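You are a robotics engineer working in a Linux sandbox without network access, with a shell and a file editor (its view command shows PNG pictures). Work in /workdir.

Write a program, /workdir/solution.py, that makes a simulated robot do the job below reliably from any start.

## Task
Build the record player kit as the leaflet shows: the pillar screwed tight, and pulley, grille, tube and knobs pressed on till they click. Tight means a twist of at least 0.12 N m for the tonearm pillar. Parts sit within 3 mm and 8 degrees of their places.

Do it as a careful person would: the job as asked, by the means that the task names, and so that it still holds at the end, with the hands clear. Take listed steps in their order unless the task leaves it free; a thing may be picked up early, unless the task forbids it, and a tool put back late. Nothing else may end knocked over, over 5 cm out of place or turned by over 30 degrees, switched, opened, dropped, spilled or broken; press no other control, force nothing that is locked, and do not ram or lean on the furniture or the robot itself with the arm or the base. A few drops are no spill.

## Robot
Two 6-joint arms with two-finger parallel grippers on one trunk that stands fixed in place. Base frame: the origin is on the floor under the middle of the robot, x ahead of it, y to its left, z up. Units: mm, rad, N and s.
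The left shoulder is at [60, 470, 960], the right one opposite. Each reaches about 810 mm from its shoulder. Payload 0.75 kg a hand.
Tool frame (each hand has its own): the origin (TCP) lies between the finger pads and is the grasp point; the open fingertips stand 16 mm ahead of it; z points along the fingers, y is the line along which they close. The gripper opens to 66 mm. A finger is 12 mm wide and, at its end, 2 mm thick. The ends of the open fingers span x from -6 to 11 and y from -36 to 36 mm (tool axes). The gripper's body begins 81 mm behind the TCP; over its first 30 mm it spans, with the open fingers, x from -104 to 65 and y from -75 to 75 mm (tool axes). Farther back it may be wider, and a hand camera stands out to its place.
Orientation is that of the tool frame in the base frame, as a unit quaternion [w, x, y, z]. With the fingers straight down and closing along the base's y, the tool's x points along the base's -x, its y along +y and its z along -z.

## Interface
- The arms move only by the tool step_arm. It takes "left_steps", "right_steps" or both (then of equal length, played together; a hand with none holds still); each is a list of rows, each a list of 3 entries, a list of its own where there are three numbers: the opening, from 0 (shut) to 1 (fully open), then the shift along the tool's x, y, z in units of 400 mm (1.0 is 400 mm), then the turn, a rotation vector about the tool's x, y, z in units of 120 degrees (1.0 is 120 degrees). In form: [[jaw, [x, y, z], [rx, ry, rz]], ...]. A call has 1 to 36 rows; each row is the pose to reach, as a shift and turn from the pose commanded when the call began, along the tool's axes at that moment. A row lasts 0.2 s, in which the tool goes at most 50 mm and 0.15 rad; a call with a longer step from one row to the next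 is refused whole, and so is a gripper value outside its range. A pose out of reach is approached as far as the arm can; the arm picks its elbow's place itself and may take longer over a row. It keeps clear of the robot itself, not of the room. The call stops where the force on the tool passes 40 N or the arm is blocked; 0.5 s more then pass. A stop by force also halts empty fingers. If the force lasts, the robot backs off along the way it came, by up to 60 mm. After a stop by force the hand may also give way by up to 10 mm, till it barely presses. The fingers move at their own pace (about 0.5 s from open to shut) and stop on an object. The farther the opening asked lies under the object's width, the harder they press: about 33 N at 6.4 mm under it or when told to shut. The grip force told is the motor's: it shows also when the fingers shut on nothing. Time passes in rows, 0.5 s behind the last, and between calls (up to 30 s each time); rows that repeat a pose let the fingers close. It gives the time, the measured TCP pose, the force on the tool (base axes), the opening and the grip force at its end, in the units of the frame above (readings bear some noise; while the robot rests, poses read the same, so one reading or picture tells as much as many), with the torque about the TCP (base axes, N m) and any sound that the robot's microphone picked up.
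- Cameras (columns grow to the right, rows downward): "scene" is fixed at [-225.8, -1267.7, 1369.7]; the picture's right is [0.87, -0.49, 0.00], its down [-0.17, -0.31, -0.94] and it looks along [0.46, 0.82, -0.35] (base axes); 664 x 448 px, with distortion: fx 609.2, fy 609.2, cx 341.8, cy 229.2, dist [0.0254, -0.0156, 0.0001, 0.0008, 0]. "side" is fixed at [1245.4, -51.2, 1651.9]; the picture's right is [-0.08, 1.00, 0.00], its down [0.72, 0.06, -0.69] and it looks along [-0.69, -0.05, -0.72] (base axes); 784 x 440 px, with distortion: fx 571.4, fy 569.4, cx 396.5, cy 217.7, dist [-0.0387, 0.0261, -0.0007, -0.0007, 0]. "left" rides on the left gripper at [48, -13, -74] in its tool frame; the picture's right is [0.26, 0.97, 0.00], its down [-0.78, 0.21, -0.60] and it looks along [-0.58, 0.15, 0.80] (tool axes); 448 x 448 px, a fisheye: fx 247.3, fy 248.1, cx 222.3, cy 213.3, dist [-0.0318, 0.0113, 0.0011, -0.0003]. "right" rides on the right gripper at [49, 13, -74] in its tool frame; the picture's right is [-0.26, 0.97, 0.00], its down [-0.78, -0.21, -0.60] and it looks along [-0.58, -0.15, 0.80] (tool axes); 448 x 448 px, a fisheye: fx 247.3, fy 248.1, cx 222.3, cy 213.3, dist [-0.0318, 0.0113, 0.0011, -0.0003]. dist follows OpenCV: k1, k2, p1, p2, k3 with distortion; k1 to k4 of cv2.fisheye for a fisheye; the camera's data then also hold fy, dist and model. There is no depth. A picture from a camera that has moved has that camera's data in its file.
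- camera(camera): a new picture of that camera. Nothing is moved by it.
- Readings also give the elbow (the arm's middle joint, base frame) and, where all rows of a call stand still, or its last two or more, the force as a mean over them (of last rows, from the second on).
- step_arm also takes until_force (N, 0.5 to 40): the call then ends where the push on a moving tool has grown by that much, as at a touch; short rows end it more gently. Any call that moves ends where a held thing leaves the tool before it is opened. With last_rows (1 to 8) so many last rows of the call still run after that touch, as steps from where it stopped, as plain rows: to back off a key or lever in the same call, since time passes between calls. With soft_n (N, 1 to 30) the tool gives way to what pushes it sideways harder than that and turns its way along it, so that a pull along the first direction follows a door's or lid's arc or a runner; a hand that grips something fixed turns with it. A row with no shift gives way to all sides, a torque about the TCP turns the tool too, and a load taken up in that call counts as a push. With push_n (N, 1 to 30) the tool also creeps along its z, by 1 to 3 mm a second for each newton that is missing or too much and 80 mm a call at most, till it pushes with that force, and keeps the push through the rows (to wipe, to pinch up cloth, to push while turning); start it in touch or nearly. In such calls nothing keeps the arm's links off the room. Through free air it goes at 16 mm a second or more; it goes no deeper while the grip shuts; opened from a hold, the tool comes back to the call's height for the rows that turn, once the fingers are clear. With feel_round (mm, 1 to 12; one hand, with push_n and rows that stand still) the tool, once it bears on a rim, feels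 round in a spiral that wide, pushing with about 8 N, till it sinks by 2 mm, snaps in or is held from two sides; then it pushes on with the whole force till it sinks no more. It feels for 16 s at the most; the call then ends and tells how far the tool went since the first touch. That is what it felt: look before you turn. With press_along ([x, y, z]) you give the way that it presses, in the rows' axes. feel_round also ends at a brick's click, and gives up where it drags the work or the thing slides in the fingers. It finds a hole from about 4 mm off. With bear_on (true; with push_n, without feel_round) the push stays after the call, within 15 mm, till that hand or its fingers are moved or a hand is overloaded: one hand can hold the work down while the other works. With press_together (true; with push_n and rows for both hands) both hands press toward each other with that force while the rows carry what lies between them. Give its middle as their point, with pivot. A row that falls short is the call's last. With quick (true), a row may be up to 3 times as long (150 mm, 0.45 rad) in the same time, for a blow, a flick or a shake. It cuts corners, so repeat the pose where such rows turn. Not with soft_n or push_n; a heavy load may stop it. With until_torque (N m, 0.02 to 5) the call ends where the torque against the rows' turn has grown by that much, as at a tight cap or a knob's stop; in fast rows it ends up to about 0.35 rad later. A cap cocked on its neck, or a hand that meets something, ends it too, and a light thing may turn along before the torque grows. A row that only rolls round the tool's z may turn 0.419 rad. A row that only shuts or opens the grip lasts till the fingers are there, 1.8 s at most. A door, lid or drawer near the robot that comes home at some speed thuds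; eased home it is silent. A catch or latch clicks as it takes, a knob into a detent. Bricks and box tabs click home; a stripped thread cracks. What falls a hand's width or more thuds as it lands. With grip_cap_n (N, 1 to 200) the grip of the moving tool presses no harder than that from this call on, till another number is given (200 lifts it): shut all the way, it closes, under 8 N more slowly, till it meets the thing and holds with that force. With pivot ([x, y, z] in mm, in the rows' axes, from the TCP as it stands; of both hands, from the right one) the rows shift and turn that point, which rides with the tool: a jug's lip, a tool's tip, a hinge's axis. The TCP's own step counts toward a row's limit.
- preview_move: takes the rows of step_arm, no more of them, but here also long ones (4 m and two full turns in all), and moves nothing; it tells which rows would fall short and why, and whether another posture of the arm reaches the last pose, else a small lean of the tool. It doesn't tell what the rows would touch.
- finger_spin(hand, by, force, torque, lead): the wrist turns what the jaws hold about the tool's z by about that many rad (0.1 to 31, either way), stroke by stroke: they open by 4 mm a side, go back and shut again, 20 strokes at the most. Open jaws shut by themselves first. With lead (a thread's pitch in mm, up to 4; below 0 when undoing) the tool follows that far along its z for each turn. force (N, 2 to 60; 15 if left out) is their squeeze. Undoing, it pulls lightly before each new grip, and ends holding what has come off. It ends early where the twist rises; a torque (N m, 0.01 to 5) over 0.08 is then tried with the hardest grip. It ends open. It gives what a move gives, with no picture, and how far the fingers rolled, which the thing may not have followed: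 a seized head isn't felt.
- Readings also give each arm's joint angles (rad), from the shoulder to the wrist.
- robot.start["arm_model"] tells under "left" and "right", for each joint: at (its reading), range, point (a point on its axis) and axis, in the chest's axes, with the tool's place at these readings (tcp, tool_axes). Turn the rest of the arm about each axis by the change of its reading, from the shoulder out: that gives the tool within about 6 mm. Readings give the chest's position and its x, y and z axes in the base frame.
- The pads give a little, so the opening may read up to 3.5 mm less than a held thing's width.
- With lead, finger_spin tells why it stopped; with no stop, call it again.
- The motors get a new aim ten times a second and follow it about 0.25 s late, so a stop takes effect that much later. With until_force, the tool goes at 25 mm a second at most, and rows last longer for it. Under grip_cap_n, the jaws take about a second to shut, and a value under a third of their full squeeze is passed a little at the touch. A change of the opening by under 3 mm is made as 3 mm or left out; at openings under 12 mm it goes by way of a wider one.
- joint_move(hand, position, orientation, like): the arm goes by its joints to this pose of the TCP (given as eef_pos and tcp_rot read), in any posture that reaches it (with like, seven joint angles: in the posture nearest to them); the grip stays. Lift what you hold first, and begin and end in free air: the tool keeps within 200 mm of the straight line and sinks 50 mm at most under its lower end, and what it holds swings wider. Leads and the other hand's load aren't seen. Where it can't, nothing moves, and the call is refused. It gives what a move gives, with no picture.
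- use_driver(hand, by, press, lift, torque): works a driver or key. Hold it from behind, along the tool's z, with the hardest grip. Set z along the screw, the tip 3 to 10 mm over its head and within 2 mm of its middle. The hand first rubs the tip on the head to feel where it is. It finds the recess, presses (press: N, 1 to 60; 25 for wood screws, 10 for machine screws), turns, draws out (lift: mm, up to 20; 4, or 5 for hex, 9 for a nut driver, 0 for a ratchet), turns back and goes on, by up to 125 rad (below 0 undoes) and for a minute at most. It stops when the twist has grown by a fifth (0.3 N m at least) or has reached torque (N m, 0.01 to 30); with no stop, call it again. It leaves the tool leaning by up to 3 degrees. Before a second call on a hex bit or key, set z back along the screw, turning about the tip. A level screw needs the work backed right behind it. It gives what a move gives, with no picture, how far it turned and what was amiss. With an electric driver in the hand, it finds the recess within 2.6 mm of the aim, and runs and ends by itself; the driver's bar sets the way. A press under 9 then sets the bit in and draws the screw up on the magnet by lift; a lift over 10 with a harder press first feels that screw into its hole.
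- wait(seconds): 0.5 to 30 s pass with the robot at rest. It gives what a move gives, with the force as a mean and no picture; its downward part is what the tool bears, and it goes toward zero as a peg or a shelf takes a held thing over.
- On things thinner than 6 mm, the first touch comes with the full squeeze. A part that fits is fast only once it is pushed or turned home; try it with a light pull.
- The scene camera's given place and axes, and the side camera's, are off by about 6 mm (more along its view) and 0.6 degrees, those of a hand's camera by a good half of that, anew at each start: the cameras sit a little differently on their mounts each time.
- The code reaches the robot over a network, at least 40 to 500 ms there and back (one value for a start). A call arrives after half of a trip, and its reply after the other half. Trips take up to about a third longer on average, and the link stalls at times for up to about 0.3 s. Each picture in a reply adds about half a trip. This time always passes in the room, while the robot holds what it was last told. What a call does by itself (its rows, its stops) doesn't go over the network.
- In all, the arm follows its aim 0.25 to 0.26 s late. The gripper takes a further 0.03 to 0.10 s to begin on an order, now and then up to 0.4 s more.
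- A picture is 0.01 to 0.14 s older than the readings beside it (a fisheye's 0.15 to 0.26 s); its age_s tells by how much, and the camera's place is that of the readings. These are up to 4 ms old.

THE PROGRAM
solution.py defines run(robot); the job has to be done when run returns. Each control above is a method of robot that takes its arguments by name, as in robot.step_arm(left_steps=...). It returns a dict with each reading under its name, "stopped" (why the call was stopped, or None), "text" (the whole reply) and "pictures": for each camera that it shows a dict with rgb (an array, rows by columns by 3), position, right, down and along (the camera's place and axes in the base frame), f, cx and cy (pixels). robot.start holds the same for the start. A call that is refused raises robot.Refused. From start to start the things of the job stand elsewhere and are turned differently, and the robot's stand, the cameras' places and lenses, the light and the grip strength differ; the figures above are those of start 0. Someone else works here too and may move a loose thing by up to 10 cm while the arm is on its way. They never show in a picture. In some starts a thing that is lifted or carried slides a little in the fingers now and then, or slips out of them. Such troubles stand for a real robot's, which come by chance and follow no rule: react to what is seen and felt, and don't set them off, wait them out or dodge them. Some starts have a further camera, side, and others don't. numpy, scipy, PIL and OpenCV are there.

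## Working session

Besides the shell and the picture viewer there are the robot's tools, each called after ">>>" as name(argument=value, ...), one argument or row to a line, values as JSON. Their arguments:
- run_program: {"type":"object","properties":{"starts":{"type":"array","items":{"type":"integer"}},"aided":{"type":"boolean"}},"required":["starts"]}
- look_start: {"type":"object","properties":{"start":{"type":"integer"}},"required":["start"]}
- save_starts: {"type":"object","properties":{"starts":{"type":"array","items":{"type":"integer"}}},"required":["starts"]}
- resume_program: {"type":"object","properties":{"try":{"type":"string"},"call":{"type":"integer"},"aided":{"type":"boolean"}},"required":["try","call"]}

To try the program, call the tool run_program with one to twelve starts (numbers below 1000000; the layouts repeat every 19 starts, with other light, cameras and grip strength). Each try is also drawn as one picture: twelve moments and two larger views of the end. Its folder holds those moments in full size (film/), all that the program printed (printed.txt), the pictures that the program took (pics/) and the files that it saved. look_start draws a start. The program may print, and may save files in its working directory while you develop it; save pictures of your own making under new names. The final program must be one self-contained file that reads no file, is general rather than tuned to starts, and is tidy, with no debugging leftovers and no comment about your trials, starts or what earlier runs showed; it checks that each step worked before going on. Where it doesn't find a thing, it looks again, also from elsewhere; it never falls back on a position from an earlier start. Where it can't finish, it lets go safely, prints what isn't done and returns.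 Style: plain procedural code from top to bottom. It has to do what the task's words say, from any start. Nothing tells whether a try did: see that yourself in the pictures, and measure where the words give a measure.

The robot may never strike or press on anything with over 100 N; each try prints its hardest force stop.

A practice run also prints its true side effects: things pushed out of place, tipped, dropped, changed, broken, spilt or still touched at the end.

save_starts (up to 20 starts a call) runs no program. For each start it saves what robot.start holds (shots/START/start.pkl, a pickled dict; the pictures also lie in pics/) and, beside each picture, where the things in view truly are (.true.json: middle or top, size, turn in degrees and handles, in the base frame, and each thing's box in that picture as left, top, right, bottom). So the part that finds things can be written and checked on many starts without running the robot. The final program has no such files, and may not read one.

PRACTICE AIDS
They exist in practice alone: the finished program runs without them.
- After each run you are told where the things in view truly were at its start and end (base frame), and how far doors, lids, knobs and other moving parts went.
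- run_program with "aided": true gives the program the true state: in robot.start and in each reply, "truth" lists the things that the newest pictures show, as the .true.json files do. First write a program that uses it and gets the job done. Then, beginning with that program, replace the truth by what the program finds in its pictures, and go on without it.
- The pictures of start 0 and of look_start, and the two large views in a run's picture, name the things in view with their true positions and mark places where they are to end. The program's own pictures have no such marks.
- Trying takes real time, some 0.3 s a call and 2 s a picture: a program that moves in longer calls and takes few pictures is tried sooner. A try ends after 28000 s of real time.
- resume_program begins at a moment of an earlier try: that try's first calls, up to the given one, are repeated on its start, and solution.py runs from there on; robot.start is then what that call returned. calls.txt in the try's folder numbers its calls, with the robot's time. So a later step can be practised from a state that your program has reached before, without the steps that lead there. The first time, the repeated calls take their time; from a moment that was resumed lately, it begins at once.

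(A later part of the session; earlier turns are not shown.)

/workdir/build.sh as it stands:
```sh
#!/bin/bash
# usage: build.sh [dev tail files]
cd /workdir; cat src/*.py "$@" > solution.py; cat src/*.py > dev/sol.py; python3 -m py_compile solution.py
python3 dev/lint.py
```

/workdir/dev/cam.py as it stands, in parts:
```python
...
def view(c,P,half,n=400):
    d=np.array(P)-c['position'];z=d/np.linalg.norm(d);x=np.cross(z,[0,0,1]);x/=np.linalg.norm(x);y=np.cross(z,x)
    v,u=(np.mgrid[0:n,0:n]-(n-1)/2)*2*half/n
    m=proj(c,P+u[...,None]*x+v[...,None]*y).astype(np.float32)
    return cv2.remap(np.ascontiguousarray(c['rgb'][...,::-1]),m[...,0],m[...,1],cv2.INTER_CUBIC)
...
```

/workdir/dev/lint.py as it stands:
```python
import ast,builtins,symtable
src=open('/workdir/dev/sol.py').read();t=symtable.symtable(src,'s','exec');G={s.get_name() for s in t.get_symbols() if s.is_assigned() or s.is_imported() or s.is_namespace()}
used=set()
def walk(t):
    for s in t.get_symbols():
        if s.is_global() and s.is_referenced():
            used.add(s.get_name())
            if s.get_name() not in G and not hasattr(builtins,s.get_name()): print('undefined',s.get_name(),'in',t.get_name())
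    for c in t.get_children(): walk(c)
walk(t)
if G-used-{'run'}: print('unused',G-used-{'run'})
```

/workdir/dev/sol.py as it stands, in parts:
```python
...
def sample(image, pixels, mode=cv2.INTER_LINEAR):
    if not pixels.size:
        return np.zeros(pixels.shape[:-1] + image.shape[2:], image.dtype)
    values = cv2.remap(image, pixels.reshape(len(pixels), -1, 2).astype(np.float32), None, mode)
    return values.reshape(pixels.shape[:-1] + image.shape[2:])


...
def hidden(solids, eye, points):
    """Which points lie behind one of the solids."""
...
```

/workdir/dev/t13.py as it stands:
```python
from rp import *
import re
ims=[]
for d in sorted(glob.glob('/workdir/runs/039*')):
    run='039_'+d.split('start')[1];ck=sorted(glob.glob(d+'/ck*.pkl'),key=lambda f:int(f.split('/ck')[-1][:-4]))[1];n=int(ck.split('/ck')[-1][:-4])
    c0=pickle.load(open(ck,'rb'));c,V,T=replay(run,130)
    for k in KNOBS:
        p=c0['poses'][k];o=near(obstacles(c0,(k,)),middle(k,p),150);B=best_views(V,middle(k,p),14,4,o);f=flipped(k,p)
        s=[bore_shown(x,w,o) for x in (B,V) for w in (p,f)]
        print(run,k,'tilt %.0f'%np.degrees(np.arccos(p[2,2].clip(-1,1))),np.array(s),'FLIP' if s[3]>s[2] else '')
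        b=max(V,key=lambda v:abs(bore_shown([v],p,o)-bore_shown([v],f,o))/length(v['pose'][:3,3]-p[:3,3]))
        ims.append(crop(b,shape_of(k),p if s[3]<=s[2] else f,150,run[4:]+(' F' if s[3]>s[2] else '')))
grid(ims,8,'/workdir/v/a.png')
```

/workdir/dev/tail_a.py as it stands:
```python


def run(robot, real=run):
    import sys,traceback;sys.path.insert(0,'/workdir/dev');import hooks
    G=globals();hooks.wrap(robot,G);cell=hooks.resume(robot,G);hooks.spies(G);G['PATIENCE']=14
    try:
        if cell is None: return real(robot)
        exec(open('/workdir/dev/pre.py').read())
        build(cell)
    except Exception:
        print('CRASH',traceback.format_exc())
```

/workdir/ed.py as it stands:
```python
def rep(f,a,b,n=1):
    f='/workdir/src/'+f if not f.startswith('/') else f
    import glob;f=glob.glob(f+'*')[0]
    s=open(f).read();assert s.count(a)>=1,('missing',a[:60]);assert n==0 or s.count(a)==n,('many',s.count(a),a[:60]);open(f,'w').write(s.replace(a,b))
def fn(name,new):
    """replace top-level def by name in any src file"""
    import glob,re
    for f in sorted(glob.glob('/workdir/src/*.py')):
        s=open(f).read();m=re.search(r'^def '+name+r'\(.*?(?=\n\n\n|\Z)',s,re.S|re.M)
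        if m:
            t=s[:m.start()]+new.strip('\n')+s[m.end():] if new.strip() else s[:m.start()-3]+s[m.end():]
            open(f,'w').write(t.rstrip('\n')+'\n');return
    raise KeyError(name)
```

```bash
cd /workdir && grep -n "def bore_shown" -A28 src/45_finding.py; cat dev/sum.py; cat dev/lg.sh; cat dev/pre.py
```

```text
153:def bore_shown(views, pose, blockers):
154-    """How strongly the views speak for a bore in a knob's underside, or against it. A bore may look dark or bright."""
155-    points, proof = transform(pose, np.vstack([ring_round(0 * UP, 2), ring_round(0 * UP, 6.5)])), 0.0
156-    for view in views:
157-        eye, pixels = view["pose"][:3, 3], project(view, points)
158-        if sample(view["free"], pixels).all() and not hidden(blockers, eye, points).any():
159-            bore, face = sample(view["rgb"], pixels)[:, 0].reshape(2, -1)
160-            contrast = np.abs(bore / np.median(face) - 1).mean()
161-            proof += max(unit(pose[:3, 3] - eye) @ pose[:3, 2] - 0.25, 0) * min(contrast - 0.1, 0.2)
162-    return proof
163-
164-
165-def right_way_round(name, views, pose, blockers):
166-    """The pose of a part or its reverse, if its bore or the tips of its pins speak for that."""
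167-    if name in KNOBS:
168-        return max(pose, flipped(name, pose), key=lambda way: bore_shown(views, way, blockers))
169-    if name not in TWO_ENDED:
170-        return pose
171-    edges = SHAPES[name]["edges"]
172-    heights = edges["point"][:, 2]
173-    tips = dict(SHAPES[name], edges=edges[(heights < heights.min() + 3) | (heights > heights.max() - 3.5)])
174-    return max(pose, flipped(name, pose), key=lambda way: agreement(views, tips, way, blockers) * (1 + 0.12 * way[2, 2]))
175-
176-
177-def find_at(cell, name, views, place):
178-    """The best pose of a part near a place, with its score. It may rest on the floor or lean on something."""
179-    shape, radius, kit = shape_of(name), radius_of(name), KIT[name]
180-    others, floor = near(obstacles(cell, (name,)), place, radius + 80), floor_at(cell, place)
181-    views = best_views(views, place, radius, 4, others)
# sum.py run [starts]: anomalies only
import sys,glob,re,numpy as np
NOM={'motor':(-105,-36,1),'bush':(-55,0,-3),'pulley':(-105,-36,17),'idler':(-92,-17,18),'hub':(-55,0,20),'platter':(-55,0,32),'adapter':(-55,0,42),'rest':(55,-28,22),'pillar':(55,62,24),'tonearm':(55,9,52),'counterweight':(55,89,52),'cartridge':(55,-74,53),'tube':(112,5,24),'speaker':(112,72,-2),'grille':(112,72,8)}
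for d in sorted(glob.glob(f'/workdir/runs/{sys.argv[1]}_start*')):
    s=d.split('start')[1]
    if sys.argv[2:] and s not in sys.argv[2:]: continue
    L=open(d+'/log.txt').read().split('\n');o=[];last={};n=0;picks={};ins={}
    for l in L:
        m=re.match(r'  #(\d+) (.*)',l)
        if m: n,l=int(m[1]),m[2]
        l=re.sub(r' +',' ',l).replace('[ ','[').replace('. ',' ').replace('.]',']')
        m=re.match(r'inspect (knob \d|\w+) .*?(?:TRUE \[(.*)\] tilt (\d+))?$',l)
        if m:
            ins[m[1]]=ins.get(m[1],0)+1
            if m[2]: last[m[1]]=(np.array(m[2].split(),float)-NOM[m[1]],int(m[3]))
        m=re.match(r'plan_pick (knob \d|\w+)',l)
        if m: picks[m[1]]=picks.get(m[1],0)+1
        if l.startswith('Setback'): o.append('%d:%s'%(n,l[13:70]))
        elif 'NOT SEEN' in l or 'NOT FOUND' in l: o.append('%d:%s'%(n,l.split('TRUE')[0].split('true')[0].strip()))
        elif l.startswith('spot') and re.search(r'off \[.*\d\d.*\]',l): o.append('%d:%s'%(n,re.sub(r' at \[.*?\]','',l)))
        elif 'limit' in l or 'blocked' in l: o.append('%d:FORCESTOP'%n)
        elif 'out of reach' in l: o.append('%d:reach'%n)
        elif 'heard' in l and not re.search('heard: (snap|click)$',l): o.append('%d:%s'%(n,l[l.find('heard'):][:30]))
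        elif l.startswith(('Not done','The record','Stopped','CRASH')): o.append(l[:40])
    ck=[l for l in L if l.startswith('==')]
    print(s,'L%d'%(int(s)%19),ck[-1][3:] if ck else '','|','; '.join(o),'| picks',{k:v for k,v in picks.items() if v>1+(k in('pillar','tube'))},'| off',{k:(v.round().tolist(),t) for k,(v,t) in last.items() if np.linalg.norm(v)>2.5 or (t>4 and k!='counterweight')})
#!/bin/bash
# lg.sh run_start [from [to]] : compact log
f=/workdir/runs/${1/_/_start}/log.txt
awk -v a=${2:-0} -v b=${3:-99999} '{if(match($0,/^  #[0-9]+/))n=substr($0,4,RLENGTH-3)+0; if(n>=a&&n<=b)print}' $f | grep -v "^==" | grep -v "spot.*true off \[ *-\?[0-9]\. *-\?[0-9]\. *-\?[0-9]\.\]\|spot knob . at" | cut -c1-170 | sed 's/^ *//; s/  */ /g; s/\[ /[/g; s/ | row 2 ([a-z]* hand)//; s/\. / /g; s/\.\]/]/g; s/plan_//; s/reach_in //; s/true off/off/' | awk '/ (pick|inspect|slide|candidates|locate_plinth) |^Setback/{printf "\n"} {printf "%s; ",$0} END{print ""}'
```

```bash
cd /workdir && python3 - <<'E'
from ed import *
rep('45','if sample(view["free"], pixels).all() and not hidden(blockers, eye, points).any():','if sample(view["free"], pixels).mean() > 0.85 and not hidden(blockers, eye, points).any():')
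E
./build.sh dev/tail_a.py; cd dev; OMP_NUM_THREADS=1 timeout 500 python3 t13.py 2>&1 | tail -8; cd ..; grep -h "^==" runs/039_start5709/log.txt | tail -4;  grep -h "^==" runs/039_start5706/log.txt | head -4; grep -h "^==" runs/039_start1918/log.txt | head -4; cat dev/hooks.py | head -120
```

```text
039_5707 knob 1 tilt 22 [ 0.  -0.2  0.  -0.4] 
039_5707 knob 2 tilt 0 [ 0.  -0.2  0.  -0.7] 
039_5709 knob 1 tilt 0 [ 0.  -0.2  0.  -0.6] 
039_5709 knob 2 tilt 0 [ 0.  -0.2  0.  -0.5] 
039_5713 knob 1 tilt 0 [ 0.  -0.2  0.  -0.6] 
039_5713 knob 2 tilt 0 [ 0.  -0.2  0.  -0.4] 
039_5716 knob 1 tilt 2 [ 0.  -0.2  0.  -0.7] 
039_5716 knob 2 tilt 0 [ 0.  -0.2  0.  -0.4] 
== pillar: call 1109, clock 1627, cpu 105, real 2748
== pillar: call 1110, clock 1628, cpu 105, real 2751
== pillar: call 1119, clock 1641, cpu 106, real 2766
== pillar: call 1151, clock 1690, cpu 106, real 2928
== survey: call 2, clock 4, cpu 0, real 3
== plinth: call 166, clock 302, cpu 95, real 664
== plinth: call 184, clock 328, cpu 95, real 685
== plinth: call 185, clock 329, cpu 95, real 686
== survey: call 2, clock 4, cpu 0, real 3
== plinth: call 206, clock 360, cpu 98, real 685
== plinth: call 221, clock 383, cpu 98, real 702
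== plinth: call 222, clock 384, cpu 98, real 703
import pickle,numpy as np,time,os,glob,json
np.set_printoptions(precision=1,suppress=True,linewidth=220)
def print(*a):
    open('log.txt','a').write(' '.join(map(str,a))+'\n')
def pv(v):
    m=float(v['rgb'].max());return dict(v,rgb=(v['rgb']*(255/m)+.5).astype(np.uint8),scale=m/255)
def pack(cell,views=True):
    c={k:v for k,v in cell.items() if k not in('robot',)};c['reply']={'clock':cell['reply'].get('clock')}
    c['views']=[v.get('file') or pv(v) for v in cell['views']] if views else []
    for h in('left','right'):
        c[h]=dict(c[h])
        if 'open view' in c[h]: c[h]['open view']={k:v for k,v in c[h]['open view'].items() if k!='rgb'}
    return c
def unpack_view(v):
    if isinstance(v,str): v=dict(pickle.load(open(v,'rb'))['view'],file=v)
    v['rgb']=v['rgb'].astype(np.float32)*np.float32(v['scale']);return v
def load(f):
    c=pickle.load(open(f,'rb'));c['views']=[unpack_view(v) for v in c['views']];return c
IDX='/workdir/dev/index.txt'
def key(c): return [*c['left']['read'][:3,3],*c['right']['read'][:3,3]]
S={'n':0,'truth':{},'t0':time.time()}
def checkpoint(cell,label):
    f=os.path.abspath('ck%d.pkl'%S['arm_n']);pickle.dump(pack(cell),open(f,'wb'))
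    open(IDX,'a').write(json.dumps([f,S['arm_n'],key(cell)])+'\n');print('== %s: call %d, clock %.0f, cpu %.0f, real %.0f'%(label,S['arm_n'],cell['reply']['clock'],time.process_time(),time.time()-S['t0']))
def resume(robot,G):
    st=robot.start
    if st['clock']<1: return None
    k=np.r_[st['left_eef_pos'],st['right_eef_pos']];I=[json.loads(l) for l in open(IDX)];I=[i for i in I if os.path.exists(i[0])][::-1]
    f,n,kk=min(I,key=lambda i:round(np.abs(k-i[2]).sum(),1));print('resume',f,n,np.abs(k-kk).max().round(1));S['n']=S['arm_n']=n
    cell=load(f);cell['robot']=robot;cell.setdefault('fitted',{});cell.setdefault('clicks',0);cell.setdefault('failed',[]);cell.setdefault('amiss',{});cell.setdefault('fast',{n:True for n in cell['fitted']})
    if '/dev/cell' in f: cell['poses']=pickle.load(open(f.replace('/cell','/found'),'rb'))
    for h in('left','right'): cell[h].setdefault('push',np.zeros(3))
    for v in cell['views']: G['place_view'](cell[v['hand']],v)
    G['note_readings'](cell,st);return cell
def wrap(robot,G):
    for m in('step_arm','joint_move','camera','finger_spin','wait','preview_move','use_driver'):
        def mk(m,f):
            def g(**k):
                S['n']+=1;r=f(**k)
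                if m not in('camera','preview_move'): S['arm_n']=S['n']
                if m=='camera': S['truth']={**S['truth'],**{t['name']:t for t in r.get('truth',[])}}
                extra={a:b for a,b in r.items() if a not in('text','clock','pictures','truth') and not a.startswith(('left','right','chest','stops so')) and b}
                if extra or m=='finger_spin' or 'push_n' in k: print('  #%d'%S['n'],' | '.join(l for l in r['text'].split('\n') if not l.startswith(('left','right','chest','clock','stops so'))).replace('; the commanded pose is now the measured one','').replace('it sank and bears again, or is held from two sides','SANK').replace('tool went since the first touch','went').replace('stopped in row','row'))
                return r
            return g
        setattr(robot,m,mk(m,getattr(robot,m)))
    look=G['look']
    def look2(cell,hand):
        v=look(cell,hand);f=os.path.abspath('v%d.pkl'%S['n']);c=pack(cell,False);c.pop('sightings');c.pop('truth',0)
        pickle.dump({'view':pv(v),'cell':c,'truth':S['truth']},open(f,'wb'));v['file']=f;return v
    G['look']=look2
def spy(G,name,fmt):
    f=G[name]
    def g(*a,**k):
        r=f(*a,**k);s=fmt(r,*a,**k)
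        if s: print('  #%d %s %s'%(S['n'],name,s))
        return r
    G[name]=g
TN={'speaker':'small speaker','tonearm':'tonearm','motor':'small motor','tube':'amplifier tube'}
def truth_of(T,n):
    r=[t for t in T if (t['name']==TN[n] if n in TN else n.split()[0] in t['name'])];return r[-1] if r and 'knob' not in n else None
def true_miss(G,n):
    T=list(S['truth'].values());t,p=truth_of(T,n),truth_of(T,'plinth')
    if t and p: return 'TRUE %s tilt %s'%(G['transform'](G['inverse'](G['on_table'](*p['centre'][:2],np.radians(p['yaw']))),np.array(t['centre'])),t.get('tilt'))
def true_off(G,c,n):
    T=list(S['truth'].values());t,p=truth_of(T,n),truth_of(T,'plinth')
    if n not in c['poses']: return 'NOT FOUND true %s'%(t and [t['centre'],t.get('tilt')])
    m=G['middle'](n,c['poses'][n]);tilt=np.degrees(np.arccos(c['poses'][n][2,2].clip(-1,1)))
    return 'at %s t%.0f'%(m.round(),tilt)+(' true off %s t%s'%((t['centre']-m).round(),t.get('tilt')) if t else '')
def spies(G):
    G['print']=print
    tw=lambda p:G['to_twist'](p)*[57.3,57.3,57.3,1,1,1];tr=G['transform'];inv=G['inverse']
    ag=G['agreement'];A=[]
    def ag2(*a,**k):
        r=ag(*a,**k);A.append(r);del A[:-12];return r
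    G['agreement']=ag2
    spy(G,'grasp',lambda r,c,h,g,*a:'seen %.2f miss %s width %s'%(A[-1] if A else 0,tr(inv(g)@c[h]['tool'],G['PINCH'])-G['PINCH'],c[h]['width']))
    spy(G,'plan_pick',lambda r,c,n:'%s %s w%d/%d pitch %.0f lean %.0f cost %.1f %s'%(n,r['hand'],r['width'],r['span'],np.degrees(np.arccos(-r['hold'][2,2].clip(-1,1))),np.degrees(np.arccos(-r['tool'][2,2].clip(-1,1))),r['cost'],true_off(G,c,n)))
    spy(G,'plan_put',lambda r,c,h,s:'%s lean %.0f'%('seat' if r[1] else 'stop %s'%r[0][:2,3].round(),np.degrees(np.arccos(-(r[0]@inv(c[h]['held pose']))[2,2].clip(-1,1)))))
    spy(G,'plan_slide',lambda r,c,s:'%s %s -> %s (goal %s)'%(r[0]+' web %s lean %.0f'%(r[1][:2,3].round(),np.degrees(np.arccos(-r[1][2,2].clip(-1,1)))),r[3][0,:2,3],r[3][-1,:2,3],s[-1,:2,3]))
    spy(G,'locate_plinth',lambda r,c,h:'%s yaw %.1f'%(c['poses']['plinth'][:2,3],np.degrees(G['heading'](c['poses']['plinth'][:3,0]))))
    spy(G,'candidates',lambda r,c,n,v:'%s %s'%(n,[round(float(x[0]),2) for x in r[:3]]) if not r or r[0][0]<.3 else '');spy(G,'rake',lambda r,c,n:n)
    spy(G,'examine',lambda r,c,n,*a:'%s %.2f'%(n,r[0])+(' ends %.2f %.2f'%tuple(A[-2:]) if n in('hub','pillar') else ''))
    spy(G,'spot',lambda r,c,n,v,l:n+' '+true_off(G,c,n))
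    spy(G,'put_aside',lambda r,*a:'ok')
    spy(G,'inspect',lambda r,c,n:'%s %.2f at %s err %s %s'%(n,max(A[-len(np.arange(0,G['KIT'][n]['depth']+3,4)):]),G['middle'](n,c['fitted'][n]),np.array(G['seat_error'](c,n))*[1,1,57.3],true_miss(G,n)) if n in c['fitted'] else '%s NOT SEEN %s'%(n,true_miss(G,n)))
    spy(G,'track_plinth',lambda r,*a:'NONE' if r is None else '')
    f=G['sight_held']
    def sh(c,v):
        a=c[v['hand']];p=a['held pose'];f(c,v);print('  #%d held %.2f moved %s w %s tilt %.0f/%s'%(S['n'],ag([v],G['shape_of'](a['held']),v['tool']@a['held pose']),tw(G['shift'](*-G['PINCH'])@a['held pose']@inv(p)@G['shift'](*G['PINCH']))[[1,3,5]],a['width'],np.degrees(np.arccos(min(1,(a['tool']@a['held pose'])[2,2]))),(truth_of(S['truth'].values(),a['held']) or {}).get('tilt')))
    G['sight_held']=sh
    eh=G['empty_hands']
    def eh2(c):
        eh(c)
        if S.get('ck')!=S['arm_n'] and not c['views']: S['ck']=S['arm_n'];checkpoint(c,next((s for s in G['STEPS'] if s not in c['done']),'end'))
        if os.path.exists('STOP') or os.path.exists('/workdir/dev/STOP'): G['PATIENCE']=0;raise G['Setback']('dev stop')
    G['empty_hands']=eh2
    pl=G['play']
    def play(c,h,aims,**k):
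        a=c[h];a0,j0=a['aim'],a['joints'];r=pl(c,h,aims,**k)
        open('trace.txt','a').write('#%d %s n%d daim %s dq %s lead %s F %s w %s\n'%(S['n'],h[0],len(aims),(a['aim']-a0)*1e3,(a['joints']-j0)*1e3,(a['aim']-a['joints']-G['sag'](a,a['joints']))*1e3,c['reply'][h+'_ft_force'],a['width']))
        R=c['reply'];open('raw.txt','a').write(json.dumps([S['n'],h,a['held'],list(a['aim']),list(a['joints']),R[h+'_joint angles'],R[h+'_ft_force'],R[h+'_torque'],list(a['push'])])+'\n')
        return r
    G['play']=play
```

```bash
cd /workdir && grep -n "mean() > 0.85" src/45_finding.py solution.py | cut -c1-80; grep -h "^==" runs/039_start5709/log.txt | grep -n "pillar" | head -4; cat > dev/pre.py <<'E'
_first=next((s for s in G['STEPS'] if s not in cell['done']),None)
G['STEPS']=G['STEPS'][:G['STEPS'].index(_first)+1]
E
ls dev/STOP 2>/dev/null
```

```text
src/45_finding.py:158:        if sample(view["free"], pixels).mean() > 0.85 and 
solution.py:1056:        if sample(view["free"], pixels).mean() > 0.85 and not h
27:== pillar: call 711, clock 1083, cpu 95, real 1452
28:== pillar: call 720, clock 1094, cpu 96, real 1462
29:== pillar: call 837, clock 1252, cpu 97, real 1788
30:== pillar: call 838, clock 1253, cpu 97, real 1789
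```

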